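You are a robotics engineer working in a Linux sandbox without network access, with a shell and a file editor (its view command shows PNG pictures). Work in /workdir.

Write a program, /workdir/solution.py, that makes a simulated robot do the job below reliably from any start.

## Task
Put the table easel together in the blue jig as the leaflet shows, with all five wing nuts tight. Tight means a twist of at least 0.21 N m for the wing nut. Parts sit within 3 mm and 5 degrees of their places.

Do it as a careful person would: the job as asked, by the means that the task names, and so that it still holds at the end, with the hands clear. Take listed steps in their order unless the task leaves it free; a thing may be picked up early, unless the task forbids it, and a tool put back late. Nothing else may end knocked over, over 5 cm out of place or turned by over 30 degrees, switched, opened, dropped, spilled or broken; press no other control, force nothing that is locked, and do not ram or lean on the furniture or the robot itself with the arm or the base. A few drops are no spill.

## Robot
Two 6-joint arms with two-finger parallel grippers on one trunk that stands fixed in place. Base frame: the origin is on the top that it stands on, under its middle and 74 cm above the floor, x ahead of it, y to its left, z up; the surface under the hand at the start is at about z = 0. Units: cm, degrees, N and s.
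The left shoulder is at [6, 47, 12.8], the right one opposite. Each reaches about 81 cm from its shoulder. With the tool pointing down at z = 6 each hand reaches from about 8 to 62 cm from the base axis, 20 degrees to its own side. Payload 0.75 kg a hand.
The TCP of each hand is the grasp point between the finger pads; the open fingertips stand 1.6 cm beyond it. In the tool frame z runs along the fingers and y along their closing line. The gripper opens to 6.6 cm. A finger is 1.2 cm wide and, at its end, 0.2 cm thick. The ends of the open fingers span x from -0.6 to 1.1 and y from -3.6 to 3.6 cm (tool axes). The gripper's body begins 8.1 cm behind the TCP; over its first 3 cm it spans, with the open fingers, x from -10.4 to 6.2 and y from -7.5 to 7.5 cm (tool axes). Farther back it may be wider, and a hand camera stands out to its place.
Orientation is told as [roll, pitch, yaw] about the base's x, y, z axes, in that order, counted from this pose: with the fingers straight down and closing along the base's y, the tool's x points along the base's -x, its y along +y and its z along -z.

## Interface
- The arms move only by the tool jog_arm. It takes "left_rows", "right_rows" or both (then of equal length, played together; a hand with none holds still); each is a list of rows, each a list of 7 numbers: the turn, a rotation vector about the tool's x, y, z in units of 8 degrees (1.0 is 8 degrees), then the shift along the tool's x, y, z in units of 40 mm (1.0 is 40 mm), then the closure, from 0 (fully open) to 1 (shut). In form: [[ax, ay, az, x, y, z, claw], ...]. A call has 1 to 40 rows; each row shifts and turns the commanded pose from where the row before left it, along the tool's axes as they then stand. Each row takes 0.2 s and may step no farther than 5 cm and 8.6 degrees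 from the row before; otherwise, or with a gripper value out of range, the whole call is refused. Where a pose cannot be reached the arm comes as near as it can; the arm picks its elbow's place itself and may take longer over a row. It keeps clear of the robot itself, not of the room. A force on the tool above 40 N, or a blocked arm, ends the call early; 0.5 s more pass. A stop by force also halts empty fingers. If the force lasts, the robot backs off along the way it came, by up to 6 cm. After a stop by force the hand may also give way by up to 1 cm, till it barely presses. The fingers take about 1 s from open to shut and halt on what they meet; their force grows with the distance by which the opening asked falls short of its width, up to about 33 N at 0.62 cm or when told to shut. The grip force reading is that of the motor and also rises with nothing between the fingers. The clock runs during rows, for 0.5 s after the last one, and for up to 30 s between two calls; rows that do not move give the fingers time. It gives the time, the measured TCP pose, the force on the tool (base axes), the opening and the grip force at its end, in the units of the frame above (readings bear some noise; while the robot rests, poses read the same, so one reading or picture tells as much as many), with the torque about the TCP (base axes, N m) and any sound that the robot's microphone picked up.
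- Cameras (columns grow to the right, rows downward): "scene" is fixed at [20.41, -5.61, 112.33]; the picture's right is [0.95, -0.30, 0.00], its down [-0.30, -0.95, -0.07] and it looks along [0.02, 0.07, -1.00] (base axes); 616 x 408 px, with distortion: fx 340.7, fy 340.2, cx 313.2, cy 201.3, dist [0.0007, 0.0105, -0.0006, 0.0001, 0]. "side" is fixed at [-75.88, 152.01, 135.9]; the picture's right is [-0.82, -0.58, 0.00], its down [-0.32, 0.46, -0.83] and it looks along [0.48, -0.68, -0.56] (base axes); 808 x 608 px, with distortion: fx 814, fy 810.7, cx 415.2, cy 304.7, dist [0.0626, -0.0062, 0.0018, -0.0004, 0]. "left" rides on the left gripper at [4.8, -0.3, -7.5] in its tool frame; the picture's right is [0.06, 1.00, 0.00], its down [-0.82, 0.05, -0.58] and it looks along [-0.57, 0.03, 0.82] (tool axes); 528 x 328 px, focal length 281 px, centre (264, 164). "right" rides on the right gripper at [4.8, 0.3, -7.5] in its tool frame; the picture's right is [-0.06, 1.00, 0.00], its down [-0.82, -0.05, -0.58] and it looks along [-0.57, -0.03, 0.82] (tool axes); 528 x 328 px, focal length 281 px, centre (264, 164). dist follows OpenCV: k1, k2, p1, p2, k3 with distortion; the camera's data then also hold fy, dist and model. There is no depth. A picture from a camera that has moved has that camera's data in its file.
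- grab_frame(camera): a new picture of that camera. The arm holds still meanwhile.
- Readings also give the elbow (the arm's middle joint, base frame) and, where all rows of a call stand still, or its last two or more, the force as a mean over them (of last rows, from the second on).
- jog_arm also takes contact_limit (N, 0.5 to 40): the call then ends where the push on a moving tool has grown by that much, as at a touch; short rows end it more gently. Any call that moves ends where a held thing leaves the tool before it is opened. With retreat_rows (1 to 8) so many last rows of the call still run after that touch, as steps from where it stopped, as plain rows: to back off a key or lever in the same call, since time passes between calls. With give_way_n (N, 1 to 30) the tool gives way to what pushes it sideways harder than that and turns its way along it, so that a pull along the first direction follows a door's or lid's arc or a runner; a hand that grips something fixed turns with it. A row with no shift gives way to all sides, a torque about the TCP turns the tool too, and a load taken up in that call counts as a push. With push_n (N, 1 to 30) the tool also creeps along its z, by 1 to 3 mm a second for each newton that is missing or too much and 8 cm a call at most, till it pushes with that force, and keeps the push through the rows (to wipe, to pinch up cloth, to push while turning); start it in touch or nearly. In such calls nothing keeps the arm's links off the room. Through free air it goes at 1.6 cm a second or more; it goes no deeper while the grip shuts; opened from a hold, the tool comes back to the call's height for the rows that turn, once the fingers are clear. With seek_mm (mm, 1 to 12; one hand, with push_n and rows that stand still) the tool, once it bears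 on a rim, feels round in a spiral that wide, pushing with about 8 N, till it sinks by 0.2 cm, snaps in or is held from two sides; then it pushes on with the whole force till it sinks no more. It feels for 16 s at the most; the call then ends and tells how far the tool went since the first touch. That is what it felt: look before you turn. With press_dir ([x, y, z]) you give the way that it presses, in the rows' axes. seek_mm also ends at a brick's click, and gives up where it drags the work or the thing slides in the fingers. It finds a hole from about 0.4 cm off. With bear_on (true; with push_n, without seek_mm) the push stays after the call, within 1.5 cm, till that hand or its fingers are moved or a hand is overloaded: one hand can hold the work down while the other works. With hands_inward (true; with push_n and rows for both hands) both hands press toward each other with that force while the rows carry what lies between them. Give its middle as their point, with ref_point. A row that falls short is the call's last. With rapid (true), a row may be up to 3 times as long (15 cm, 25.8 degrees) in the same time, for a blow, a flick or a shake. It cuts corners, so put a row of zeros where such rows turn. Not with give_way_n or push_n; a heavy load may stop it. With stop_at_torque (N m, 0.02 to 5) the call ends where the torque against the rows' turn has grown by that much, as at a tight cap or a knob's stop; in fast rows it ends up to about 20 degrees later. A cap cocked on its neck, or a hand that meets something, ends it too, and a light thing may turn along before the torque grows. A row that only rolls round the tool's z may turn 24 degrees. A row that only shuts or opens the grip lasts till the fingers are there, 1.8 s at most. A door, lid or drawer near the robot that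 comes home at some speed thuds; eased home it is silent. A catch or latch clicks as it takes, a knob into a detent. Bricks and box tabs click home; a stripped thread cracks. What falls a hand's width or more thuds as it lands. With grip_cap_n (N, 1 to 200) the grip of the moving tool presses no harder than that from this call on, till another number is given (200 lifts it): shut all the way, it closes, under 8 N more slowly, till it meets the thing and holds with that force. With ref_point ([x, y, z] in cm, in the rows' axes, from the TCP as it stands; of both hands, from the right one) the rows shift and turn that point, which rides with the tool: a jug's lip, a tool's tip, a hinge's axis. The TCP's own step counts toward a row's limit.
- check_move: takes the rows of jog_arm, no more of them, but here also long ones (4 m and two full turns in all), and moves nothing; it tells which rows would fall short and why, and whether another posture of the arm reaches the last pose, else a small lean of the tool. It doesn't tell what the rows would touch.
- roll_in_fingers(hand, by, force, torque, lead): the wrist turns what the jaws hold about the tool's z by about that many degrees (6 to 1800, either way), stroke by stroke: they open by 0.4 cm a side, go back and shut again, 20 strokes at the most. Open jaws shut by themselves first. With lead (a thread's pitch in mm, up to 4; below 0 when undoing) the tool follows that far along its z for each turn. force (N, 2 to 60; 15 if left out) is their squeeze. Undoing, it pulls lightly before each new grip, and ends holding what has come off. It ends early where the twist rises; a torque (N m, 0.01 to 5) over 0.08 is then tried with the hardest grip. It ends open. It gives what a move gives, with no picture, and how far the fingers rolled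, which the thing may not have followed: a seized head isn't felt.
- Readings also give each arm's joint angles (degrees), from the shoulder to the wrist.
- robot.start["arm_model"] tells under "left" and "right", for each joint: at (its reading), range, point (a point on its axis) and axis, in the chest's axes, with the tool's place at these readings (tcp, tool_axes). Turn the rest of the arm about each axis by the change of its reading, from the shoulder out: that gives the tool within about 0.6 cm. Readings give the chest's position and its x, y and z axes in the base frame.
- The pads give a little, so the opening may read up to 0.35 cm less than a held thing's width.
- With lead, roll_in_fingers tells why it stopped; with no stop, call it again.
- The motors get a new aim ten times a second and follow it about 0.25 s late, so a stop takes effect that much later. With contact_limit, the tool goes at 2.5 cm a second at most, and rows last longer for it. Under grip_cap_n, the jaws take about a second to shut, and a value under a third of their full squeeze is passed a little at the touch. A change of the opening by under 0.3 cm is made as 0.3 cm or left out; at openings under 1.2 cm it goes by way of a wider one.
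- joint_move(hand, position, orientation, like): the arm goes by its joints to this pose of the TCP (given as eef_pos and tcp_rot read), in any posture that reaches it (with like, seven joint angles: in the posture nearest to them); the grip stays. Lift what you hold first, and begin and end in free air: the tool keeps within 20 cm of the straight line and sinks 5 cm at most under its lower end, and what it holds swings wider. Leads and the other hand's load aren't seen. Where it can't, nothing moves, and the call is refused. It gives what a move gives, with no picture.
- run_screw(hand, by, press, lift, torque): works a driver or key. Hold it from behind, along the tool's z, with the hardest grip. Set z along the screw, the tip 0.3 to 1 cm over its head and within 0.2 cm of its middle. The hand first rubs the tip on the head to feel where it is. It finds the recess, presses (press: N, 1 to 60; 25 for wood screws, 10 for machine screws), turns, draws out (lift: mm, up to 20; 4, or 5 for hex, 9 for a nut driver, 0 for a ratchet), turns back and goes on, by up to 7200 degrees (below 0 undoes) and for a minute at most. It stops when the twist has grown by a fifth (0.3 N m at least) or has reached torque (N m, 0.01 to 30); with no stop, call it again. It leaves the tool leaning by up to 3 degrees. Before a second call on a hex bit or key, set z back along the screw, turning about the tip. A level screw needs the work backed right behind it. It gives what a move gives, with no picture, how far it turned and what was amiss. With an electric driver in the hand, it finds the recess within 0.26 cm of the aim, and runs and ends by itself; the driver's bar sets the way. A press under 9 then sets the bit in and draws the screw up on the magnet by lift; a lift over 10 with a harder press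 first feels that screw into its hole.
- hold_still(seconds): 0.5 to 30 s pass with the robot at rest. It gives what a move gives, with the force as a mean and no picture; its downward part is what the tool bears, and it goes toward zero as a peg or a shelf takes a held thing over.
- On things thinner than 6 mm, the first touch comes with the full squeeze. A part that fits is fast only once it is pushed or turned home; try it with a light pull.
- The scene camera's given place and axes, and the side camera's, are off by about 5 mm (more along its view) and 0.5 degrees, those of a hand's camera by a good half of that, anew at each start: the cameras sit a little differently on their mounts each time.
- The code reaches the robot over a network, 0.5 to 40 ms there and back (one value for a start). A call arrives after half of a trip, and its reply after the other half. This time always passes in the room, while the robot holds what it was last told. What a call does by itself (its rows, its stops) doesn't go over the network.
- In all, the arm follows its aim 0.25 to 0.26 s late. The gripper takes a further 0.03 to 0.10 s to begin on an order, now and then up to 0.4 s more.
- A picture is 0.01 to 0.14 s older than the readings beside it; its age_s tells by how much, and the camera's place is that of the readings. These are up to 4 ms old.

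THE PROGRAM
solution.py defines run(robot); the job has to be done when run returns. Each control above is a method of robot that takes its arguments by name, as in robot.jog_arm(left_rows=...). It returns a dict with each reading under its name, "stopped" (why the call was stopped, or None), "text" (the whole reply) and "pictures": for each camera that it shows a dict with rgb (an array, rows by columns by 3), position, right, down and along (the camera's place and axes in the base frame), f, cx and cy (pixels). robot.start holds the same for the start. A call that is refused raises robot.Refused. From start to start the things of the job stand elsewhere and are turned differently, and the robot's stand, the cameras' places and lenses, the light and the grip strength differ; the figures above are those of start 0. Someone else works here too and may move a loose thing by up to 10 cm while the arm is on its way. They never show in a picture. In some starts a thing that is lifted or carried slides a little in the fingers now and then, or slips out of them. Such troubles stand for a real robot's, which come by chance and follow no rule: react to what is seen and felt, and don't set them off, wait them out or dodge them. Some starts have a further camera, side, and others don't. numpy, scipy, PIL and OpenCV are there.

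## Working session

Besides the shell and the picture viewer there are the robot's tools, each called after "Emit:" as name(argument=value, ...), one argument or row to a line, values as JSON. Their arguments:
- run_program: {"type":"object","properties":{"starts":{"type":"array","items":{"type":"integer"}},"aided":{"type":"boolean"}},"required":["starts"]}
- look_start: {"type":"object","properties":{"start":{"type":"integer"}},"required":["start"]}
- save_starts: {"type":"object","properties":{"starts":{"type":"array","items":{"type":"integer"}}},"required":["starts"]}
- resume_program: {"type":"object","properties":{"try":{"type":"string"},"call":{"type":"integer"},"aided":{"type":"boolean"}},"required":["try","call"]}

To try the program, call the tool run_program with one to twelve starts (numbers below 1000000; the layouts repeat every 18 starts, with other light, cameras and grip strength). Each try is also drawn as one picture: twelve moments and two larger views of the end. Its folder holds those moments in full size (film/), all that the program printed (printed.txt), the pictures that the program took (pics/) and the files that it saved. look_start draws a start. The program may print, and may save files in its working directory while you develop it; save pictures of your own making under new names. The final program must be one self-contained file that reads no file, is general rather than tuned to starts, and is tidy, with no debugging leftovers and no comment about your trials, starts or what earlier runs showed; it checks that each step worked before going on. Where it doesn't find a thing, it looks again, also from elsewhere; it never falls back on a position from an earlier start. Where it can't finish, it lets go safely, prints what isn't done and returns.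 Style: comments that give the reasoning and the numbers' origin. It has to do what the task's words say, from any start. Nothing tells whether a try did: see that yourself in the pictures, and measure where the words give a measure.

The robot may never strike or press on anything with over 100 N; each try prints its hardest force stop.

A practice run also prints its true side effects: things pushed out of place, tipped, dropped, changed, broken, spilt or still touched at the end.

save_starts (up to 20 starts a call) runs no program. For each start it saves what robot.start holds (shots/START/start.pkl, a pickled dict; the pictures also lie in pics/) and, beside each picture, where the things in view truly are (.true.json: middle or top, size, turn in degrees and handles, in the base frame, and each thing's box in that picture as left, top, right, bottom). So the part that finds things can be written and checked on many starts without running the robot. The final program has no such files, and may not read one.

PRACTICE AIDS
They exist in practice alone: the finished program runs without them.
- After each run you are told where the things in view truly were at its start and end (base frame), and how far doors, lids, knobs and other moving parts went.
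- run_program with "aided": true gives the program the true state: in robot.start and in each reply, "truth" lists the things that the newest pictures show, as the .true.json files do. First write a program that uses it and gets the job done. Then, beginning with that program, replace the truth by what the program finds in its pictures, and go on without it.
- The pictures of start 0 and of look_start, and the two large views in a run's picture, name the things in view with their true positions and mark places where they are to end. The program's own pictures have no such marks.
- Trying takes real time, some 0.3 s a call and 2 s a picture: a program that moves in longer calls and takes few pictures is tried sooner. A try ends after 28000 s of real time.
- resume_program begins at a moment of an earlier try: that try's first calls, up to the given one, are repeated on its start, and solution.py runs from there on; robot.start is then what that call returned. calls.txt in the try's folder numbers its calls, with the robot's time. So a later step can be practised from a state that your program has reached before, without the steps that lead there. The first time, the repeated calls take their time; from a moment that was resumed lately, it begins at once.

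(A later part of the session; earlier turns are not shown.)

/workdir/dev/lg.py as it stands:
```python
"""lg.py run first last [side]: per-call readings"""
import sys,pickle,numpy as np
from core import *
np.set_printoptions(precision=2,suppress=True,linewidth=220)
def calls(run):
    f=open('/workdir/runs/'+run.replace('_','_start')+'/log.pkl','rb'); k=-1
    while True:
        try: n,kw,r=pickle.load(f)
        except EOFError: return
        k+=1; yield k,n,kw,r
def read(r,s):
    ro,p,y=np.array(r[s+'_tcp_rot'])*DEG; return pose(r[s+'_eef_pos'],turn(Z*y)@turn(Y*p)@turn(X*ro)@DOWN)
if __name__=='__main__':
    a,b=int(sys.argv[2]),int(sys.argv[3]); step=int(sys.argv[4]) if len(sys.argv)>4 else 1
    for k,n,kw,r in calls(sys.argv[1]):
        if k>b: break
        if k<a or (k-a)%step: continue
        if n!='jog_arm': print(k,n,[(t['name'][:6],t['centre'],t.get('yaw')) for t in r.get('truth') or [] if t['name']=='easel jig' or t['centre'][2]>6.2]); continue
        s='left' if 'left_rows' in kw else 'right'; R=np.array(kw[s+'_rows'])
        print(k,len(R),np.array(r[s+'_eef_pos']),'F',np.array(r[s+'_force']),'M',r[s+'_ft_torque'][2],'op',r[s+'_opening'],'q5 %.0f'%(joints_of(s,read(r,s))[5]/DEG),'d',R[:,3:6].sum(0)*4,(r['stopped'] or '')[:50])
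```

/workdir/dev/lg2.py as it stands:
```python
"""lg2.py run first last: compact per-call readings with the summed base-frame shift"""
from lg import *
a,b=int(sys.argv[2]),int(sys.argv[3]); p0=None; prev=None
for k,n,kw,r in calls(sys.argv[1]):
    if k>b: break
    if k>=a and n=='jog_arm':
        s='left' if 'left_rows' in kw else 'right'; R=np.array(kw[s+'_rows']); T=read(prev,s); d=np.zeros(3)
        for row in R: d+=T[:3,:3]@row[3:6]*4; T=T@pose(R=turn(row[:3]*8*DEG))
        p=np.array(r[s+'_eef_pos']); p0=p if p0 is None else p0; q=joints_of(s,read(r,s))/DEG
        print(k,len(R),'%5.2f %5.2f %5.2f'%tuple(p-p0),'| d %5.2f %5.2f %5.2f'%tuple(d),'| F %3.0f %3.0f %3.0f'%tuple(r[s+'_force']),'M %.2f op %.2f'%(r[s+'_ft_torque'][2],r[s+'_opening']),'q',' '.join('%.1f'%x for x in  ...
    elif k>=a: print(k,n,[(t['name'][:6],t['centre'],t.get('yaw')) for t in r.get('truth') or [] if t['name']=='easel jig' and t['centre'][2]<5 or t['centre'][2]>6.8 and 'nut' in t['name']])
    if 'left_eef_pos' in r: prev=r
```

```bash
cd /workdir; for s in 183 187 193 194 184 195 190; do echo "== $s"; sed -n '/CHECKPOINT 7/,$p' runs/029_start$s/notes.txt | grep -E "aside|stroke k=0|tight|TROUBLE|JIG" | cut -c1-150 | head -24; done
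```

```text
== 183
[692|878s] aside aside=0.07 tr=[26.6,-15.8,7.6]y179.0t1
[695|886s] stroke k=0 off=-0.15,-0.07,0.08 F=0.80,0.10,2.40 tr=[26.5,-15.8,7.6]y79.0t0
[697|889s] TROUBLE step=the ledge's right nut why=practice: break off
[749|963s] stroke k=0 off=0.15,-0.02,-0.08 F=-0.20,0.10,-1.10 tr=[26.5,-15.8,7.5]y-77.0t0
[775|1043s] tight k=10 M=0.52 off=-0.02,0.21,0.01 op=1.69
[871|1172s] aside aside=0.02 tr=[44.6,-12.6,7.6]y0.0t1
[874|1179s] stroke k=0 off=0.01,0.18,0.11 F=-1.20,-0.90,0.40 tr=[44.5,-12.6,7.6]y-115.0t0
[901|1258s] tight k=11 M=0.41 off=0.00,0.25,0.25 op=1.53
[999|1390s] aside aside=0.22 tr=[44.5,-6.6,8.2]y-165.0t0
[1023|1411s] aside aside=0.10 tr=[44.5,-6.6,8.2]y-168.0t0
[1026|1418s] stroke k=0 off=0.44,0.17,-0.30 F=8.50,8.20,2.60 tr=[44.4,-6.7,8.1]y-8.0t0
[1051|1491s] tight k=10 M=0.45 off=0.10,0.24,0.35 op=1.64
[1225|1723s] aside aside=0.06 tr=[26.5,2.6,7.6]y-2.0t0
[1228|1730s] stroke k=0 off=-0.25,0.17,0.00 F=0.90,1.40,2.30 tr=[26.5,2.6,7.6]y-89.0t0
[1277|1839s] tight k=13 M=0.42 off=-0.08,0.07,0.06 op=1.62
[1409|2016s] aside aside=0.08 tr=[44.5,-0.6,7.6]y45.0t0
[1412|2025s] stroke k=0 off=-0.21,-0.32,-0.32 F=1.90,3.30,1.10 tr=[44.9,0.0,7.6]y-86.0t0
[1451|2151s] TROUBLE step=the head rail's left nut why=the nut does not get tight
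[1459|2164s] JIG SLID #141 r=0.74 n=621 by=2.31,1.56,0.00,0.00,0.00,2.01
[1491|2215s] stroke k=0 off=0.22,0.18,-0.63 F=5.50,-5.40,1.30 tr=[46.9,1.0,7.5]y173.0t0
[1527|2327s] TROUBLE step=the head rail's left nut why=the hand has drifted off the nut
[1535|2341s] JIG SLID #144 r=0.64 n=872 by=2.87,-1.74,0.00,0.00,0.00,28.65
[1557|2378s] stroke k=0 off=0.12,-0.02,-0.01 F=14.40,-14.20,1.70 tr=[45.4,2.8,7.4]y168.0t0
[1592|2466s] tight k=11 M=0.49 off=0.01,0.18,-0.21 op=1.33
== 187
[895|1161s] aside aside=0.09 tr=[26.6,-15.8,7.6]y178.0t1
[898|1168s] stroke k=0 off=-0.21,0.15,0.10 F=-1.50,-1.20,2.10 tr=[26.5,-15.8,7.6]y74.0t0
[911|1185s] TROUBLE step=the ledge's right nut why=the hand has drifted off the nut
[919|1198s] JIG SLID #95 r=0.88 n=873 by=-0.29,0.39,0.00,0.00,0.00,-0.98
[963|1254s] stroke k=0 off=-0.01,0.28,0.24 F=-1.60,-2.70,0.60 tr=[26.2,-15.2,7.5]y-41.0t0
[990|1335s] tight k=10 M=0.48 off=-0.08,0.24,0.02 op=1.66
[1087|1462s] aside aside=0.19 tr=[44.5,-12.3,7.6]y-1.0t2
[1120|1490s] aside aside=0.11 tr=[44.3,-12.4,7.6]y-2.0t0
[1123|1497s] stroke k=0 off=-0.04,0.11,-0.87 F=-4.60,-3.60,-1.10 tr=[44.4,-12.3,7.6]y-119.0t0
[1150|1578s] tight k=11 M=0.47 off=-0.02,0.15,0.17 op=1.62
[1283|1761s] aside aside=0.10 tr=[44.4,-6.3,8.2]y-166.0t0
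[1286|1768s] stroke k=0 off=0.16,0.15,-0.38 F=-6.10,-8.30,-3.30 tr=[44.4,-6.3,8.1]y-5.0t0
[1316|1820s] TROUBLE step=the middle nut why=the hand has drifted off the nut
[1324|1835s] JIG SLID #126 r=0.60 n=559 by=2.97,4.31,0.00,0.00,0.00,10.36
[1328|1843s] TROUBLE step=the middle nut why=no hand reaches the nut's seat
[1340|1865s] TROUBLE step=the middle nut why=no hand reaches the nut's seat
[1352|1886s] TROUBLE step=the middle nut why=no hand reaches the nut's seat
[1364|1908s] TROUBLE step=the middle nut why=no hand reaches the nut's seat
[1376|1931s] TROUBLE step=the middle nut why=no hand reaches the nut's seat
[1388|1951s] TROUBLE step=the middle nut why=no hand reaches the nut's seat
[1478|2067s] aside aside=0.08 tr=[28.1,5.7,7.6]y73.0t0
[1481|2077s] stroke k=0 off=-0.15,-0.07,0.12 F=4.60,12.20,3.60 tr=[28.2,5.7,7.5]y-95.0t0
[1508|2156s] tight k=11 M=0.49 off=-0.29,-0.02,-0.34 op=1.58
[1642|2342s] aside aside=0.05 tr=[46.5,5.3,7.6]y-46.0t0
== 193
[963|1398s] aside aside=0.08 tr=[26.6,-10.8,7.6]y-1.0t1
[966|1406s] stroke k=0 off=-0.08,0.11,0.21 F=-1.10,-2.60,1.60 tr=[26.5,-10.8,7.6]y-105.0t0
[1015|1518s] tight k=13 M=0.50 off=-0.02,0.27,-0.01 op=1.70
[1108|1646s] aside aside=0.05 tr=[44.4,-7.5,7.7]y-161.0t4
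[1111|1653s] stroke k=0 off=0.39,-0.03,-0.15 F=-8.30,-10.40,-3.40 tr=[44.5,-7.6,7.5]y0.0t0
[1135|1726s] tight k=10 M=0.40 off=-0.11,0.23,-0.17 op=1.67
[1227|1845s] aside aside=0.10 tr=[44.6,-1.5,8.2]y58.0t0
[1230|1853s] stroke k=0 off=-0.36,-0.28,-1.74 F=-7.80,-9.10,-2.00 tr=[44.9,-1.0,8.1]y-93.0t0
[1298|1989s] TROUBLE step=the middle nut why=the hand has drifted off the nut
[1306|2004s] JIG SLID #244 r=0.72 n=486 by=1.62,0.71,0.00,0.00,0.00,2.22
[1336|2044s] stroke k=0 off=0.00,0.21,-0.24 F=4.10,6.00,3.40 tr=[46.2,-0.5,7.6]y20.0t0
[1360|2078s] TROUBLE step=the middle nut why=the hand has drifted off the nut
[1368|2094s] JIG SLID #247 r=0.67 n=598 by=1.07,0.35,0.00,0.00,0.00,1.06
[1372|2101s] TROUBLE step=the middle nut why=no hand reaches the nut's seat
[1384|2122s] TROUBLE step=the middle nut why=no hand reaches the nut's seat
[1396|2143s] TROUBLE step=the middle nut why=no hand reaches the nut's seat
[1408|2164s] TROUBLE step=the middle nut why=no hand reaches the nut's seat
[1420|2186s] TROUBLE step=the middle nut why=no hand reaches the nut's seat
[1557|2360s] aside aside=0.22 tr=[28.8,8.1,7.6]y80.0t0
[1559|2362s] TROUBLE step=the ledge's left nut why=the jig is no longer where it was
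[1617|2501s] JIG SLID #286 r=0.59 n=318 by=2.58,-16.38,0.00,0.00,0.00,41.40
== 194
[662|808s] aside aside=0.08 tr=[16.6,-15.7,7.6]y-2.0t1
[665|815s] stroke k=0 off=-0.17,0.08,0.12 F=1.10,1.90,2.40 tr=[16.5,-15.7,7.6]y-94.0t0
[713|925s] tight k=13 M=0.46 off=0.11,0.12,-0.02 op=1.68
[849|1109s] aside aside=0.07 tr=[34.6,-12.5,7.6]y-1.0t1
[852|1118s] stroke k=0 off=-0.22,0.01,0.34 F=-2.10,-2.20,-0.40 tr=[34.6,-12.4,7.6]y-113.0t0
[891|1242s] TROUBLE step=the head rail's right nut why=the nut does not get tight
[899|1255s] JIG SLID #93 r=0.63 n=403 by=1.77,1.52,0.00,0.00,0.00,6.88
[941|1309s] stroke k=0 off=0.33,0.30,0.24 F=0.50,0.40,-1.00 tr=[37.0,-10.0,7.5]y148.0t0
[966|1383s] tight k=10 M=0.41 off=0.07,0.19,0.27 op=1.66
[1106|1564s] aside aside=0.22 tr=[36.6,-3.9,8.4]y-2.0t2
[1133|1588s] aside aside=0.07 tr=[36.4,-4.0,8.2]y1.0t0
[1136|1595s] stroke k=0 off=-0.04,0.03,-0.34 F=-2.80,-5.50,-0.90 tr=[36.4,-4.0,8.2]y-105.0t0
[1164|1675s] tight k=11 M=0.49 off=-0.01,0.19,0.03 op=1.63
[1340|1910s] aside aside=0.02 tr=[17.5,3.2,7.6]y-2.0t0
[1343|1917s] stroke k=0 off=-0.19,0.00,0.02 F=0.00,4.30,1.00 tr=[17.5,3.2,7.6]y-87.0t0
[1373|2001s] tight k=11 M=0.52 off=0.02,-0.05,0.05 op=1.68
[1379|2013s] JIG SLID #130 r=0.81 n=258 by=0.28,0.18,0.00,0.00,0.00,-0.61
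[1471|2146s] aside aside=0.15 tr=[35.7,2.0,7.6]y-151.0t0
[1496|2168s] aside aside=0.12 tr=[35.7,2.0,7.6]y-156.0t0
[1499|2175s] stroke k=0 off=0.31,0.13,-0.11 F=6.70,10.90,3.50 tr=[35.7,1.9,7.5]y-1.0t0
[1543|2274s] TROUBLE step=the head rail's left nut why=the hand has drifted off the nut
[1551|2289s] JIG SLID #145 r=0.67 n=432 by=-0.42,-0.00,0.00,0.00,0.00,-0.81
[1591|2343s] stroke k=0 off=0.48,-0.05,0.11 F=6.10,-9.40,-1.20 tr=[35.6,1.9,7.0]y135.0t0
[1610|2380s] TROUBLE step=the head rail's left nut why=the hand has drifted off the nut
== 184
[1033|1482s] aside aside=0.12 tr=[26.6,-10.7,7.6]y-1.0t2
[1036|1490s] stroke k=0 off=-0.44,0.39,0.23 F=0.10,-2.20,3.80 tr=[26.5,-10.7,7.6]y-105.0t0
[1063|1572s] tight k=11 M=0.48 off=-0.05,0.16,-0.11 op=1.72
[1157|1695s] aside aside=0.09 tr=[44.6,-7.5,7.6]y-1.0t0
[1160|1705s] stroke k=0 off=-0.10,0.01,-0.58 F=-7.10,-7.50,-1.90 tr=[44.6,-7.5,7.6]y-118.0t0
[1196|1802s] tight k=12 M=0.59 off=-0.05,0.05,0.01 op=1.44
[1285|1920s] aside aside=0.07 tr=[44.6,-1.5,8.2]y48.0t0
[1288|1931s] stroke k=0 off=-0.13,-0.14,-0.54 F=2.80,2.80,2.30 tr=[44.7,-1.4,8.1]y-108.0t0
[1298|1962s] TROUBLE step=the middle nut why=the hand has drifted off the nut
[1306|1978s] JIG SLID #268 r=0.67 n=472 by=-0.80,-0.84,0.00,0.00,0.00,-2.63
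[1330|2015s] stroke k=0 off=0.06,0.02,-0.70 F=3.80,4.00,-0.50 tr=[43.9,-3.0,7.9]y6.0t0
[1345|2057s] tight k=5 M=0.43 off=-0.08,0.23,-0.27 op=1.64
[1441|2182s] aside aside=0.05 tr=[26.4,7.2,7.6]y74.0t0
[1444|2192s] stroke k=0 off=-0.06,-0.14,-0.24 F=-0.90,-2.00,1.10 tr=[26.5,7.3,7.5]y-95.0t0
[1471|2277s] tight k=11 M=0.45 off=-0.14,-0.05,-0.16 op=1.66
== 195
[807|962s] aside aside=0.11 tr=[26.6,-10.7,7.6]y-1.0t1
[810|969s] stroke k=0 off=-0.09,0.17,0.08 F=-2.60,-4.00,1.40 tr=[26.5,-10.7,7.6]y-82.0t0
[812|972s] TROUBLE step=the ledge's right nut why=practice: break off
[855|1038s] stroke k=0 off=0.09,0.21,0.23 F=-0.80,-1.70,-1.20 tr=[26.5,-10.7,7.5]y99.0t0
[880|1116s] tight k=10 M=0.50 off=0.04,0.11,0.01 op=1.74
[911|1166s] TROUBLE step=the head rail's right nut why=the fingers did not close on the nut
[1012|1301s] aside aside=0.12 tr=[44.5,-7.5,7.6]y-167.0t0
[1015|1309s] stroke k=0 off=0.27,0.32,-0.57 F=-6.00,-5.90,-3.00 tr=[44.5,-7.6,7.5]y-3.0t0
[1063|1447s] TROUBLE step=the head rail's right nut why=the nut does not get tight
[1071|1461s] JIG SLID #98 r=0.72 n=392 by=1.75,1.39,0.00,0.00,0.00,5.06
[1099|1504s] stroke k=0 off=0.01,0.13,-0.09 F=2.10,3.30,0.70 tr=[46.8,-5.3,7.5]y84.0t0
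[1123|1578s] tight k=9 M=0.46 off=-0.19,0.25,-0.01 op=1.82
[1257|1763s] aside aside=0.06 tr=[46.3,0.7,8.2]y-46.0t0
[1260|1773s] stroke k=0 off=-0.17,0.03,-1.38 F=-1.50,1.60,0.30 tr=[46.4,0.5,8.1]y166.0t0
[1306|1870s] TROUBLE step=the middle nut why=the hand has drifted off the nut
[1314|1884s] JIG SLID #115 r=0.67 n=775 by=0.26,1.79,0.00,0.00,0.00,3.94
[1337|1918s] stroke k=0 off=-0.06,-0.05,0.31 F=14.20,-16.50,1.20 tr=[46.6,2.7,7.9]y145.0t0
[1370|2002s] TROUBLE step=the middle nut why=the hand has drifted off the nut
[1378|2017s] JIG SLID #118 r=0.75 n=862 by=-0.71,-0.40,0.00,0.00,0.00,-1.96
[1408|2060s] stroke k=0 off=-0.09,-0.07,-0.75 F=9.80,-11.60,3.10 tr=[45.8,2.1,7.6]y-72.0t0
[1467|2142s] TROUBLE step=the middle nut why=the hand has drifted off the nut
[1475|2158s] JIG SLID #121 r=0.74 n=867 by=-0.15,-0.97,0.00,0.00,0.00,-2.14
[1511|2207s] stroke k=0 off=-0.01,-0.01,-0.08 F=-7.10,8.50,-1.40 tr=[45.5,1.0,7.6]y-62.0t0
[1560|2277s] tight k=4 M=0.64 off=0.76,0.81,-0.25 op=1.88
== 190
[664|842s] aside aside=0.05 tr=[16.5,-15.8,7.6]y0.0t1
[667|851s] stroke k=0 off=-0.13,0.03,0.05 F=0.30,0.80,3.10 tr=[16.5,-15.8,7.6]y-95.0t0
[695|934s] tight k=11 M=0.66 off=0.19,-0.02,-0.05 op=1.70
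[794|1070s] aside aside=0.18 tr=[34.7,-12.4,7.8]y-1.0t1
[821|1094s] aside aside=0.07 tr=[34.5,-12.6,7.6]y0.0t1
[824|1103s] stroke k=0 off=-0.26,0.16,0.06 F=-3.40,-4.80,0.40 tr=[34.5,-12.6,7.6]y-114.0t0
[863|1202s] tight k=12 M=0.52 off=0.12,0.09,-0.03 op=1.70
[960|1331s] aside aside=0.04 tr=[34.5,-6.6,8.2]y0.0t0
[963|1339s] stroke k=0 off=-0.17,-0.07,-0.22 F=-4.60,-6.60,0.20 tr=[34.5,-6.6,8.2]y-108.0t0
[990|1420s] tight k=11 M=0.47 off=-0.10,0.26,-0.01 op=1.62
[1086|1548s] aside aside=0.07 tr=[16.5,2.6,7.6]y0.0t0
[1089|1557s] stroke k=0 off=-0.35,0.27,0.29 F=-0.10,-2.60,1.70 tr=[16.5,2.7,7.6]y-86.0t0
[1130|1659s] tight k=12 M=0.44 off=-0.01,0.03,0.09 op=1.67
[1228|1789s] aside aside=0.01 tr=[34.5,-0.6,7.6]y2.0t0
[1231|1798s] stroke k=0 off=-0.10,0.13,0.13 F=-8.30,-12.60,-1.20 tr=[34.5,-0.6,7.6]y-101.0t0
[1260|1887s] tight k=11 M=0.43 off=0.05,0.13,0.19 op=1.65
```

```bash
cd /workdir/dev; python - <<'E'
from lg import *
for k,n,kw,r in calls('029_185'):
    if k in (784,795,1107): print(k,r['stopped'],'\n',r['text'][-500:],'\n')
    if k>1107: break
E
python lg2.py 029_194 848 880; python lg2.py 029_183 1408 1440
```

```text
784 stopped in row 5 (right hand): the held thing left the tool; the commanded pose is now the measured one 
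 rot: [-1.1, 2.7, 76.9]
right_force: [-0.9, -0.1, 0.6]
right_ft_torque: [-0.02, -0.09, -0.01]
right_opening: 1.47
right_grip_force: 0.4
right_joint angles: [66.5, 13.7, 0.0, 101.1, -1.7, 67.7, -9.8]
right_elbow: [11.09, -35.19, 40.5]
right joints allow a turn about the tool's z of: [180.0, -160.0]
chest position: [0.0, -0.01, 12.8]
chest axes: [[1.0, 0.0, 0.0], [0.0, 1.0, 0.0], [0.0, 0.0, 1.0]]
stopped in row 5 (right hand): the held thing left the tool; the commanded pose is now the measured one 

795 stopped in row 4 (right hand): the held thing left the tool; the commanded pose is now the measured one 
 p_rot: [0.3, 2.5, 94.0]
right_force: [0.3, 1.8, -2.5]
right_ft_torque: [0.26, -0.08, -0.03]
right_opening: 1.54
right_grip_force: 0.7
right_joint angles: [66.6, 13.5, 0.0, 101.2, -1.0, 67.7, -27.1]
right_elbow: [11.09, -35.32, 40.6]
right joints allow a turn about the tool's z of: [200.0, -140.0]
chest position: [0.0, -0.01, 12.8]
chest axes: [[1.0, 0.0, 0.0], [0.0, 1.0, 0.0], [0.0, 0.0, 1.0]]
stopped in row 4 (right hand): the held thing left the tool; the commanded pose is now the measured one 

1107 stopped in row 12 (right hand): the held thing left the tool; the commanded pose is now the measured one 
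 rot: [2.7, -0.5, -110.4]
right_force: [0.1, -1.4, -0.5]
right_ft_torque: [0.07, 0.06, 0.07]
right_opening: 1.45
right_grip_force: 2.8
right_joint angles: [54.3, 48.4, 0.0, 41.1, -2.8, 90.1, 164.6]
right_elbow: [21.41, -25.62, 28.31]
right joints allow a turn about the tool's z of: [10.0, -340.0]
chest position: [0.0, -0.01, 12.8]
chest axes: [[1.0, 0.0, 0.0], [0.0, 1.0, 0.0], [0.0, 0.0, 1.0]]
stopped in row 12 (right hand): the held thing left the tool; the commanded pose is now the measured one 

848 2  0.00  0.00  0.00 | d -0.01 -0.01 -0.14 | F   2   2  10 M 0.00 op 1.25 q 49.7 24.3 -5.7 -2.0 75.3 51.1 
849 grab_frame [('wing n', [34.6, -12.5, 7.6], -1.0), ('wing n', [16.5, -15.7, 7.0], -36.0), ('easel ', [25.5, -6.5, 2.4], -90.0)]
850 10 -0.40 -0.24 -0.02 | d  0.00  0.00  0.00 | F  -4  -6  13 M 0.01 op 1.25 q 49.8 23.9 -5.0 -1.9 75.7 164.2 
851 2 -0.31  0.04 -0.48 | d  0.00  0.00  0.05 | F  -7  -7   0 M -0.01 op 1.54 q 50.0 24.5 -5.1 -2.0 74.9 164.8 
852 11 -0.19 -0.03 -0.59 | d  0.00  0.00  0.00 | F  -2  -2  -0 M -0.03 op 4.44 q 49.9 24.6 -5.1 -2.1 74.7 -59.6 
853 12 -1.80  1.36 -0.42 | d -0.08  0.01  0.13 | F  -6   1   0 M 0.09 op 1.46 q 52.1 24.4 -5.1 -1.0 74.6 163.6 
854 11  0.23 -0.43 -0.36 | d  0.00  0.00  0.00 | F   5   1   2 M -0.14 op 4.37 q 49.1 24.3 -5.0 -2.1 74.8 -59.4 
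855 12 -0.33  0.06 -0.35 | d -0.12  0.08  0.02 | F  -3  -4  -0 M 0.04 op 1.46 q 50.0 24.4 -5.1 -1.9 74.9 164.4 
856 11 -0.07 -0.21 -0.35 | d  0.00  0.00  0.00 | F   0  -1   2 M 0.01 op 4.37 q 49.6 24.4 -5.1 -2.1 75.0 -59.9 
857 12 -0.46  0.13 -0.40 | d -0.13  0.07  0.04 | F   3   3   1 M 0.00 op 1.46 q 50.2 24.3 -5.0 -1.9 74.8 164.4 
858 11 -0.51  0.18 -0.45 | d  0.00  0.00  0.00 | F   0   0   1 M -0.02 op 4.34 q 50.3 24.3 -4.8 -2.0 74.6 -59.8 
859 12 -0.50 -0.02 -0.45 | d  0.05 -0.10  0.10 | F  -0  -1  -2 M -0.04 op 1.54 q 50.2 24.3 -4.8 -2.1 75.0 164.4 
860 11  0.08 -0.40 -0.37 | d  0.00  0.00  0.00 | F   0  -3   2 M -0.18 op 4.44 q 49.3 24.3 -5.0 -2.2 75.0 -59.4 
861 12 -0.52  0.13 -0.40 | d -0.11  0.09  0.03 | F   1   1   1 M -0.02 op 1.54 q 50.3 24.3 -4.9 -1.9 74.9 164.3 
862 11 -0.58  0.07 -0.35 | d  0.00  0.00  0.00 | F  -5  -6  -1 M 0.02 op 4.44 q 50.3 24.3 -5.1 -2.1 75.3 -59.9 
863 12 -0.55  0.16 -0.32 | d  0.09 -0.04  0.05 | F   0   0   0 M -0.04 op 1.54 q 50.4 24.4 -5.2 -2.1 75.2 164.5 
864 11 -0.45  0.20 -0.30 | d  0.00  0.00  0.00 | F   3   5   3 M 0.02 op 4.44 q 50.3 24.4 -5.2 -2.1 75.0 -60.0 
865 12 -0.46  0.04 -0.39 | d  0.03 -0.11  0.02 | F  -0   0  -1 M 0.01 op 1.54 q 50.2 24.4 -5.0 -2.0 75.1 164.1 
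866 11 -0.46 -0.03 -0.35 | d  0.00  0.00  0.00 | F  -4  -5  -2 M 0.01 op 4.44 q 50.1 24.3 -5.1 -2.1 75.3 -60.0 
867 12 -0.44  0.05 -0.34 | d  0.03  0.01  0.05 | F   4   4   1 M -0.02 op 1.54 q 50.2 24.3 -5.0 -2.1 75.0 164.2 
868 11 -0.41 -0.05 -0.31 | d  0.00  0.00  0.00 | F  -2   0  -1 M 0.04 op 4.44 q 50.0 24.3 -5.1 -2.0 75.3 -60.1 
869 12 -0.40 -0.03 -0.30 | d  0.00  0.02  0.03 | F   1   3   0 M 0.01 op 1.54 q 50.0 24.3 -5.1 -2.0 75.2 164.3 
870 11 -0.33 -0.11 -0.27 | d  0.00  0.00  0.00 | F  -3  -4  -1 M 0.06 op 4.44 q 49.9 24.3 -5.2 -2.0 75.4 -60.1 
871 12 -0.38  0.07 -0.23 | d -0.04  0.05  0.01 | F   2   2   1 M 0.02 op 1.54 q 50.1 24.3 -5.3 -2.0 75.3 164.0 
872 11 -0.48  0.02 -0.19 | d  0.00  0.00  0.00 | F  -0  -2  -0 M -0.01 op 4.44 q 50.2 24.3 -5.3 -2.1 75.6 -60.0 
873 12 -0.51 -0.02 -0.30 | d  0.04 -0.02 -0.03 | F   0  -1  -1 M -0.02 op 1.54 q 50.2 24.3 -5.1 -2.1 75.4 164.2 
874 11 -0.38  0.06 -0.18 | d  0.00  0.00  0.00 | F  -2  -2  -0 M 0.02 op 4.44 q 50.1 24.3 -5.3 -2.0 75.3 -60.1 
875 12 -0.42  0.10 -0.21 | d -0.01 -0.04 -0.04 | F   2   2   1 M 0.00 op 1.54 q 50.1 24.3 -5.2 -1.9 75.2 164.0 
876 11 -0.33  0.05 -0.26 | d  0.00  0.00  0.00 | F   3   4   2 M -0.01 op 4.44 q 50.1 24.3 -5.2 -2.1 75.1 -60.0 
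877 12 -0.43  0.01 -0.30 | d -0.04 -0.03  0.00 | F  -0  -1  -0 M -0.05 op 1.54 q 50.1 24.3 -5.1 -2.0 75.2 164.2 
878 11 -0.43 -0.04 -0.34 | d  0.00  0.00  0.00 | F   2   1   0 M 0.00 op 4.44 q 50.0 24.3 -5.0 -1.9 75.2 -60.3 
879 12 -0.52 -0.07 -0.31 | d  0.01  0.01  0.05 | F  -2  -1  -1 M 0.04 op 1.54 q 50.1 24.2 -4.9 -2.1 75.4 164.1 
880 11 -0.39 -0.03 -0.26 | d  0.00  0.00  0.00 | F   1   1   0 M -0.01 op 4.44 q 50.1 24.2 -5.1 -2.1 75.2 -60.0 
1408 2  0.00  0.00  0.00 | d -0.00 -0.00 -0.14 | F  10  12  10 M -0.03 op 1.23 q 51.2 50.7 -52.6 -2.4 81.4 15.5 
1409 grab_frame [('wing n', [26.4, -15.7, 7.0], 143.0), ('wing n', [44.5, -0.6, 7.6], 45.0), ('wing n', [26.6, 2.7, 7.0], -37.0), ('wing n', [44.5, -6.6, 7.6], 154.0), ('wing n', [44.4, -12.6, 7.0], -43.0), ('easel ', [35.4, -6.6, 2.4], -91.0)]
1410 13 -0.11 -0.19 -0.15 | d  0.00  0.00  0.00 | F -10 -12  -0 M 0.04 op 1.20 q 51.3 50.7 -52.3 -2.7 81.8 164.2 
1411 2  0.00 -0.03  0.18 | d  0.01  0.01  0.42 | F -12 -14  -4 M 0.02 op 1.50 q 51.3 50.6 -52.7 -2.6 81.6 164.8 
1412 11 -0.03  0.07  0.14 | d  0.00  0.00  0.00 | F   2   3   1 M -0.03 op 4.39 q 51.3 50.9 -53.2 -2.5 81.9 -60.2 
1413 12 -1.39  0.99 -0.44 | d -0.06 -0.10 -0.10 | F   7  15   2 M 0.05 op 1.47 q 52.7 50.7 -51.7 -2.1 80.9 164.4 
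1414 11  0.15 -0.28  0.02 | d  0.00  0.00  0.00 | F  -9 -12  -3 M -0.04 op 4.37 q 51.0 50.6 -52.4 -2.5 81.6 -59.8 
1415 12 -0.73  0.39 -0.46 | d -0.13  0.01 -0.07 | F   4   5  -1 M -0.01 op 1.46 q 52.0 50.6 -51.5 -2.3 80.9 164.0 
1416 11 -0.33  0.06 -0.49 | d  0.00  0.00  0.00 | F  10  13   3 M -0.04 op 4.36 q 51.5 50.4 -51.1 -2.4 80.5 -59.6 
1417 12 -0.42 -0.16 -0.78 | d  0.03 -0.10  0.10 | F  -1  -1  -3 M 0.07 op 1.46 q 51.5 50.3 -50.5 -2.5 80.6 164.5 
1418 11 -0.34  0.04  0.18 | d  0.00  0.00  0.00 | F   6   7   3 M -0.02 op 4.45 q 51.5 50.2 -51.9 -2.4 81.5 -59.9 
1419 12 -0.29 -0.16 -0.80 | d  0.03 -0.09 -0.12 | F   6   8  -1 M 0.00 op 1.46 q 51.4 50.1 -49.9 -2.5 79.9 164.4 
1420 11 -0.24 -0.23 -0.47 | d  0.00  0.00  0.00 | F   4   5   0 M -0.02 op 4.45 q 51.3 50.0 -50.3 -2.5 80.4 -59.9 
1421 12 -0.19 -0.10 -0.10 | d  0.00 -0.01  0.14 | F   8   9   2 M 0.03 op 1.46 q 51.3 50.2 -51.4 -2.4 81.0 164.5 
1422 11 -0.34  0.00  0.15 | d  0.00  0.00  0.00 | F -12 -16  -2 M 0.01 op 4.45 q 51.5 50.0 -51.6 -2.4 81.3 -59.8 
1423 12 -0.21 -0.17 -0.34 | d  0.04 -0.09 -0.12 | F   8  11   3 M -0.01 op 1.46 q 51.3 50.0 -50.6 -2.5 80.4 164.3 
1424 11 -0.32 -0.29 -0.63 | d  0.00  0.00  0.00 | F   4   6  -0 M 0.01 op 4.45 q 51.3 49.9 -49.9 -2.3 80.2 -59.9 
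1425 12 -0.19 -0.17  0.14 | d  0.03  0.02  0.15 | F -10 -12  -2 M 0.01 op 1.46 q 51.3 50.0 -51.5 -2.4 81.3 164.3 
1426 11 -0.29 -0.22 -0.22 | d  0.00  0.00  0.00 | F   9  12   4 M -0.03 op 4.45 q 51.3 49.8 -50.5 -2.4 80.7 -59.9 
1427 12 -0.15 -0.22  0.19 | d  0.03 -0.01  0.02 | F  -6  -7  -1 M -0.02 op 1.46 q 51.2 49.9 -51.4 -2.4 81.2 164.1 
1428 11 -0.17 -0.21 -0.16 | d  0.00  0.00  0.00 | F   4   6   2 M 0.00 op 4.45 q 51.2 49.8 -50.6 -2.4 80.5 -59.7 
1429 12 -0.26 -0.37 -0.26 | d -0.03 -0.02 -0.01 | F   7   9   1 M 0.04 op 1.46 q 51.2 49.7 -50.2 -2.4 80.7 164.3 
1430 11 -0.26 -0.26 -0.26 | d  0.00  0.00  0.00 | F  10  13   3 M 0.00 op 4.45 q 51.2 49.8 -50.3 -2.2 80.5 -59.9 
1431 12 -0.13 -0.23  0.05 | d  0.01  0.01  0.04 | F  -7  -8  -2 M 0.01 op 1.46 q 51.2 49.8 -51.0 -2.4 80.9 164.8 
1432 11 -0.10 -0.37 -0.03 | d  0.00  0.00  0.00 | F   4   4   0 M 0.00 op 4.45 q 51.1 49.7 -50.7 -2.4 80.9 -60.1 
1433 12 -0.22 -0.34 -0.35 | d -0.07  0.06 -0.08 | F   3   3  -1 M 0.00 op 1.46 q 51.2 49.9 -50.4 -2.5 80.7 164.4 
1434 11 -0.40 -0.23 -0.23 | d  0.00  0.00  0.00 | F   6   8   2 M 0.01 op 4.45 q 51.3 49.7 -50.3 -2.2 80.7 -59.9 
1435 12 -0.23 -0.23 -0.12 | d  0.08 -0.01  0.02 | F  -2  -2  -1 M -0.05 op 1.46 q 51.3 49.8 -50.6 -2.4 80.7 164.1 
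1436 11 -0.25 -0.20  0.21 | d  0.00  0.00  0.00 | F  -4  -3  -0 M 0.00 op 4.45 q 51.3 49.7 -51.1 -2.4 81.1 -60.1 
1437 12 -0.21 -0.20 -0.32 | d  0.00 -0.02 -0.15 | F   2   2  -1 M 0.01 op 1.46 q 51.2 49.8 -50.2 -2.3 80.2 164.2 
1438 11 -0.17 -0.27  0.11 | d  0.00  0.00  0.00 | F -12 -14  -3 M 0.01 op 4.45 q 51.2 49.7 -51.0 -2.5 81.0 -60.1 
1439 12 -0.13 -0.18  0.04 | d -0.03  0.01 -0.15 | F -12 -15  -3 M 0.00 op 1.46 q 51.2 49.8 -51.0 -2.3 80.7 164.4 
1440 11 -0.28 -0.27 -0.71 | d  0.00  0.00  0.00 | F   3   3   1 M -0.04 op 4.45 q 51.3 49.8 -49.6 -2.4 79.8 -59.8 
```

```bash
cd /workdir/dev; python lg2.py 029_183 1020 1052 | cut -c1-120; python lg2.py 029_187 1116 1140 | cut -c1-120;  python lg2.py 029_193 1222 1240 | cut -c1-120
```

```text
1020 2  0.00  0.00  0.00 | d -0.02 -0.01 -0.14 | F   4   4   3 M -0.01 op 1.25 q 47.4 42.9 -39.6 -1.8 84.0 -139.5 
1021 2 -0.01 -0.02 -0.06 | d -0.03 -0.02 -0.14 | F   3   3   4 M -0.04 op 1.23 q 47.4 42.9 -39.4 -1.8 83.8 -139.5 
1022 2  0.00 -0.01 -0.08 | d -0.02 -0.01 -0.14 | F   8  10  10 M -0.03 op 1.23 q 47.4 42.7 -39.0 -1.8 83.4 -139.5 
1023 grab_frame [('wing n', [26.5, -15.8, 7.0], 143.0), ('wing n', [44.5, -6.6, 8.2], -168.0), ('wing n', [44.5, -12.6, 
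1024 17  0.29 -0.14 -0.15 | d  0.00  0.00  0.00 | F  -0  -1   0 M 0.03 op 1.25 q 47.1 42.4 -38.3 -1.9 82.4 59.9 
1025 2 -0.18 -0.17  0.02 | d -0.01 -0.00  0.75 | F  -8  -9  -3 M 0.01 op 1.55 q 47.5 42.5 -38.9 -2.0 84.0 60.4 
1026 7 -0.20 -0.15  0.06 | d  0.00  0.00  0.00 | F   8   8   3 M 0.00 op 4.45 q 47.4 42.4 -38.9 -1.8 84.0 -59.7 
1027 12  0.06 -0.06  0.21 | d  0.12  0.04 -0.08 | F   1  -1  -0 M 0.05 op 1.36 q 47.3 42.7 -39.6 -1.8 84.0 164.2 
1028 11 -0.04 -0.17  0.12 | d  0.00  0.00  0.00 | F  -2  -3  -0 M -0.01 op 4.37 q 47.3 42.6 -39.3 -1.8 84.2 -59.6 
1029 12  0.05 -0.10  0.02 | d  0.09  0.06 -0.11 | F  -1  -2   2 M 0.06 op 1.50 q 47.3 43.0 -39.8 -1.9 84.3 164.4 
1030 11  0.01 -0.11  0.02 | d  0.00  0.00  0.00 | F -10 -13  -4 M -0.01 op 4.39 q 47.3 43.0 -39.8 -1.9 84.4 -59.6 
1031 12  0.10 -0.09 -0.04 | d  0.09  0.05 -0.11 | F   5   6   3 M -0.01 op 1.50 q 47.2 43.3 -40.2 -1.8 84.5 164.2 
1032 11  0.07 -0.07 -0.02 | d  0.00  0.00  0.00 | F  -6  -7  -2 M 0.01 op 4.39 q 47.2 43.3 -40.2 -1.7 84.6 -59.6 
1033 12  0.21 -0.02 -0.23 | d  0.09  0.04 -0.11 | F   5   6   3 M 0.00 op 1.52 q 47.2 43.8 -40.7 -1.8 84.7 164.2 
1034 11  0.26  0.07 -0.01 | d  0.00  0.00  0.00 | F -12 -14  -3 M 0.03 op 4.41 q 47.2 43.8 -41.2 -1.8 84.9 -59.9 
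1035 12  0.15 -0.14 -0.66 | d -0.01 -0.03 -0.12 | F   2   2   1 M 0.03 op 1.47 q 47.2 43.9 -40.1 -2.0 84.3 164.1 
1036 11  0.20  0.07 -0.18 | d  0.00  0.00  0.00 | F  -9  -8  -1 M 0.01 op 4.37 q 47.3 43.8 -41.0 -1.9 84.7 -59.8 
1037 12  0.08 -0.07 -0.56 | d  0.02 -0.03 -0.03 | F   1   1   2 M 0.08 op 1.50 q 47.3 43.8 -40.1 -1.8 84.4 164.4 
1038 11  0.26  0.13 -0.45 | d  0.00  0.00  0.00 | F   5   6   2 M 0.01 op 4.39 q 47.3 43.8 -40.4 -1.8 83.9 -59.9 
1039 12  0.07 -0.06 -0.52 | d -0.01 -0.06  0.10 | F   1   0   1 M -0.03 op 1.50 q 47.3 43.8 -40.3 -1.7 84.5 164.1 
1040 11  0.12 -0.10 -0.58 | d  0.00  0.00  0.00 | F  -8  -8  -3 M 0.03 op 4.39 q 47.2 43.7 -40.0 -1.9 84.2 -59.8 
1041 12  0.12 -0.08 -0.25 | d  0.05  0.05  0.13 | F -13 -14  -4 M 0.06 op 1.51 q 47.2 43.9 -41.0 -1.8 85.2 164.2 
1042 11  0.21  0.07 -0.18 | d  0.00  0.00  0.00 | F   3   3   1 M -0.01 op 4.42 q 47.3 43.8 -40.9 -1.8 84.6 -59.8 
1043 12  0.23  0.00 -0.38 | d  0.01 -0.03 -0.03 | F   8   8   3 M 0.00 op 1.61 q 47.2 43.8 -40.6 -1.9 84.4 164.1 
1044 11  0.26  0.03 -0.08 | d  0.00  0.00  0.00 | F   2   3   2 M 0.01 op 4.39 q 47.2 43.8 -41.1 -1.8 84.8 -60.0 
1045 12  0.09 -0.15 -0.43 | d -0.01 -0.01 -0.08 | F -10 -11  -4 M 0.04 op 1.33 q 47.2 43.8 -40.4 -1.9 84.9 164.3 
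1046 11  0.21 -0.04 -0.58 | d  0.00  0.00  0.00 | F  10  10   2 M -0.01 op 4.42 q 47.2 43.9 -40.2 -1.8 84.2 -59.8 
1047 12  0.24 -0.14 -0.32 | d  0.01  0.02  0.15 | F   8   9   2 M 0.00 op 1.42 q 47.1 43.8 -40.6 -1.8 84.7 106.3 stopped
1048 2  0.25 -0.19 -0.40 | d  0.05 -0.01  0.09 | F  10  11   2 M -0.03 op 1.42 q 47.0 43.8 -40.5 -1.7 84.7 106.1 
1049 3  0.19 -0.26 -0.60 | d  0.00  0.00  0.00 | F  -4  -5  -5 M 0.05 op 1.44 q 47.0 43.8 -40.1 -1.7 84.5 111.8 
1050 3  0.18 -0.25 -0.59 | d  0.00  0.00  0.00 | F  11  11   3 M 0.24 op 1.53 q 46.9 43.7 -40.0 -1.5 84.4 116.3 
1051 3  0.14 -0.23 -0.60 | d  0.00  0.00  0.00 | F   2   2  -1 M 0.45 op 1.64 q 47.0 43.8 -40.1 -1.5 84.5 121.3 
1052 1  0.24 -0.34 -0.56 | d  0.00  0.00  0.00 | F  -6  -7  -4 M 0.03 op 4.45 q 46.9 43.8 -40.1 -1.5 84.6 124.0 
1116 2  0.00  0.00  0.00 | d -0.01 -0.01 -0.14 | F  -9  -8   0 M 0.06 op 1.22 q 43.9 34.1 -22.6 -3.0 76.0 47.2 
1117 2  0.00  0.00 -0.01 | d -0.00  0.00 -0.14 | F  -7  -6   4 M 0.04 op 1.22 q 43.9 34.1 -22.5 -3.0 76.0 47.2 
1118 2  0.01  0.00 -0.01 | d -0.00  0.00 -0.14 | F  -7  -6   7 M 0.01 op 1.22 q 43.9 34.1 -22.6 -3.0 76.0 47.2 
1119 2  0.01  0.01 -0.01 | d -0.00  0.00 -0.14 | F  -5  -4   9 M 0.04 op 1.22 q 43.9 34.1 -22.6 -3.0 76.0 47.2 
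1120 grab_frame [('wing n', [26.3, -15.2, 7.0], 146.0), ('wing n', [44.3, -12.4, 7.6], -2.0), ('easel ', [35.4, -6.2, 2.
1121 10  0.00  0.02 -0.11 | d  0.00  0.00  0.00 | F  -0   0  12 M 0.00 op 1.22 q 43.9 34.1 -22.4 -3.0 75.8 164.7 
1122 2 -0.18 -0.19  0.16 | d  0.02  0.00  1.73 | F  -7  -6  -4 M -0.03 op 1.55 q 43.9 34.4 -23.4 -3.0 77.8 165.0 
1123 11 -0.05 -0.10  0.60 | d  0.00  0.00  0.00 | F  -5  -4  -1 M -0.01 op 4.43 q 43.9 34.4 -24.3 -3.1 78.6 -59.4 
1124 12 -0.02 -0.03  0.60 | d -0.01  0.02 -0.15 | F  -2  -1   0 M 0.06 op 1.40 q 43.9 34.4 -24.4 -2.9 78.4 164.6 
1125 11 -0.03 -0.06  0.39 | d  0.00  0.00  0.00 | F   7   6   2 M -0.01 op 4.43 q 43.9 34.4 -23.9 -3.0 77.8 -59.6 
1126 12 -0.11 -0.10  0.37 | d -0.02  0.02 -0.15 | F  -3  -3   1 M 0.00 op 1.33 q 43.9 34.4 -23.9 -3.1 78.1 164.9 
1127 11 -0.07 -0.06  0.36 | d  0.00  0.00  0.00 | F  -8  -7  -2 M 0.04 op 4.43 q 43.9 34.4 -23.9 -3.0 77.9 -59.8 
1128 12 -0.07 -0.05  0.28 | d -0.01  0.02 -0.15 | F   2   2   2 M 0.05 op 1.44 q 43.9 34.4 -23.8 -3.1 77.8 164.9 
1129 11 -0.04 -0.05  0.17 | d  0.00  0.00  0.00 | F   1   1   2 M -0.02 op 4.43 q 43.9 34.5 -23.7 -3.1 77.6 -59.2 
1130 12 -0.08 -0.03  0.15 | d -0.02  0.02 -0.15 | F   0   1   3 M -0.02 op 1.51 q 43.9 34.5 -23.6 -3.1 77.6 164.7 
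1131 11 -0.04 -0.01  0.07 | d  0.00  0.00  0.00 | F  -1   1   0 M 0.03 op 4.43 q 44.0 34.6 -23.5 -3.1 77.3 -59.2 
1132 12 -0.09  0.00  0.03 | d -0.03  0.01 -0.15 | F   2   2   2 M 0.03 op 1.51 q 44.0 34.6 -23.5 -3.1 77.3 164.6 
1133 11 -0.13 -0.06 -0.08 | d  0.00  0.00  0.00 | F  -9  -8  -2 M 0.02 op 4.43 q 44.0 34.6 -23.3 -3.1 77.3 -59.4 
1134 12 -0.09  0.02 -0.08 | d  0.02  0.04 -0.09 | F   0   1   2 M 0.05 op 1.51 q 44.0 34.7 -23.4 -3.2 77.2 164.9 
1135 11 -0.14  0.01 -0.11 | d  0.00  0.00  0.00 | F  -4  -6  -0 M -0.02 op 4.39 q 44.0 34.6 -23.3 -3.0 77.2 -59.4 
1136 12 -0.04  0.00 -0.17 | d  0.02  0.00 -0.08 | F  -3  -3   1 M 0.08 op 1.51 q 43.9 34.9 -23.6 -3.0 77.3 164.6 
1137 11  0.00  0.02 -0.20 | d  0.00  0.00  0.00 | F   0  -0   1 M 0.02 op 4.43 q 43.9 34.9 -23.6 -3.0 77.2 -59.8 
1138 12 -0.10 -0.06 -0.44 | d -0.05 -0.00 -0.03 | F  -1  -2  -1 M 0.03 op 1.48 q 44.0 34.9 -23.1 -3.1 76.9 164.9 
1139 11 -0.05  0.01 -0.31 | d  0.00  0.00  0.00 | F  -6  -7  -1 M -0.04 op 4.39 q 43.9 34.9 -23.5 -3.0 77.1 -59.3 
1140 12 -0.10 -0.02 -0.47 | d -0.02  0.00  0.02 | F   2   3   0 M 0.02 op 1.51 q 44.0 34.9 -23.1 -3.1 76.9 164.9 
1222 2  0.00  0.00  0.00 | d -0.00 -0.00 -0.14 | F  13  16   5 M 0.02 op 1.19 q 50.5 48.1 -48.3 -1.9 79.0 14.2 
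1223 2  0.00 -0.01  0.00 | d -0.00 -0.00 -0.14 | F  12  16   5 M 0.04 op 1.19 q 50.5 47.8 -47.8 -2.0 78.5 14.3 
1224 2  0.00 -0.01  0.00 | d -0.00 -0.00 -0.14 | F  12  15   6 M 0.02 op 1.19 q 50.5 47.7 -47.5 -1.9 78.2 14.3 
1225 2  0.00 -0.01  0.00 | d -0.00 -0.00 -0.14 | F  10  13   7 M 0.06 op 1.19 q 50.5 47.7 -47.5 -1.9 78.2 14.3 
1226 2  0.01 -0.01  0.00 | d -0.00 -0.00 -0.14 | F  10  12   8 M 0.05 op 1.19 q 50.5 47.5 -47.1 -2.0 77.8 14.3 
1227 grab_frame [('wing n', [44.6, -1.5, 8.2], 58.0), ('wing n', [44.6, -7.5, 7.0], 163.0), ('wing n', [26.6, -10.8, 7.0
1228 13 -0.22 -0.14 -0.16 | d  0.00  0.00  0.00 | F   8  10   7 M 0.05 op 1.16 q 50.5 47.3 -46.5 -1.7 78.0 163.9 
1229 2 -0.06  0.08  1.06 | d  0.01  0.02  1.15 | F  -8 -10  -5 M 0.07 op 1.46 q 50.5 47.3 -48.9 -1.6 79.6 164.6 
1230 11  0.12  0.16  1.51 | d  0.00  0.00  0.00 | F  -8  -9  -2 M 0.00 op 4.37 q 50.4 47.4 -49.8 -1.7 79.9 -60.0 
1231 12 -0.26  0.25  0.67 | d -0.03 -0.02 -0.15 | F   8  10   2 M -0.02 op 1.51 q 50.8 47.4 -48.2 -1.7 78.9 164.4 
1232 11 -0.14  0.12  0.61 | d  0.00  0.00  0.00 | F   2   2  -1 M 0.04 op 4.40 q 50.6 47.3 -48.0 -1.8 78.8 -59.9 
1233 12 -0.29  0.24  0.67 | d -0.02 -0.04 -0.14 | F   8  11   4 M 0.06 op 1.51 q 50.8 47.3 -48.1 -1.7 78.8 164.4 
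1234 11 -0.13  0.05  0.54 | d  0.00  0.00  0.00 | F  -7  -9  -4 M -0.01 op 4.43 q 50.5 47.3 -47.8 -1.7 78.7 -60.1 
1235 12 -0.33  0.33  0.55 | d -0.02 -0.03 -0.14 | F  12  15   7 M 0.03 op 1.49 q 50.8 47.1 -47.5 -1.4 78.2 164.1 
1236 11 -0.03 -0.07  0.80 | d  0.00  0.00  0.00 | F  -6  -6  -1 M 0.02 op 4.37 q 50.4 46.9 -47.6 -1.8 78.6 -59.8 
1237 12 -0.36  0.32  0.53 | d -0.03 -0.01 -0.15 | F   6  10   3 M 0.05 op 1.51 q 50.9 46.8 -46.7 -1.8 77.6 164.3 
1238 11 -0.17  0.15  0.90 | d  0.00  0.00  0.00 | F   4   5   4 M -0.05 op 4.40 q 50.7 46.8 -47.5 -1.8 78.4 -59.9 
1239 12 -0.42  0.39  0.46 | d -0.01 -0.03 -0.15 | F  11  15   6 M 0.03 op 1.51 q 50.9 46.6 -46.3 -1.7 77.1 164.2 
1240 11 -0.07 -0.25  0.19 | d  0.00  0.00  0.00 | F   2   1  -0 M 0.04 op 4.40 q 50.4 46.6 -45.8 -1.9 77.4 -59.7 
```

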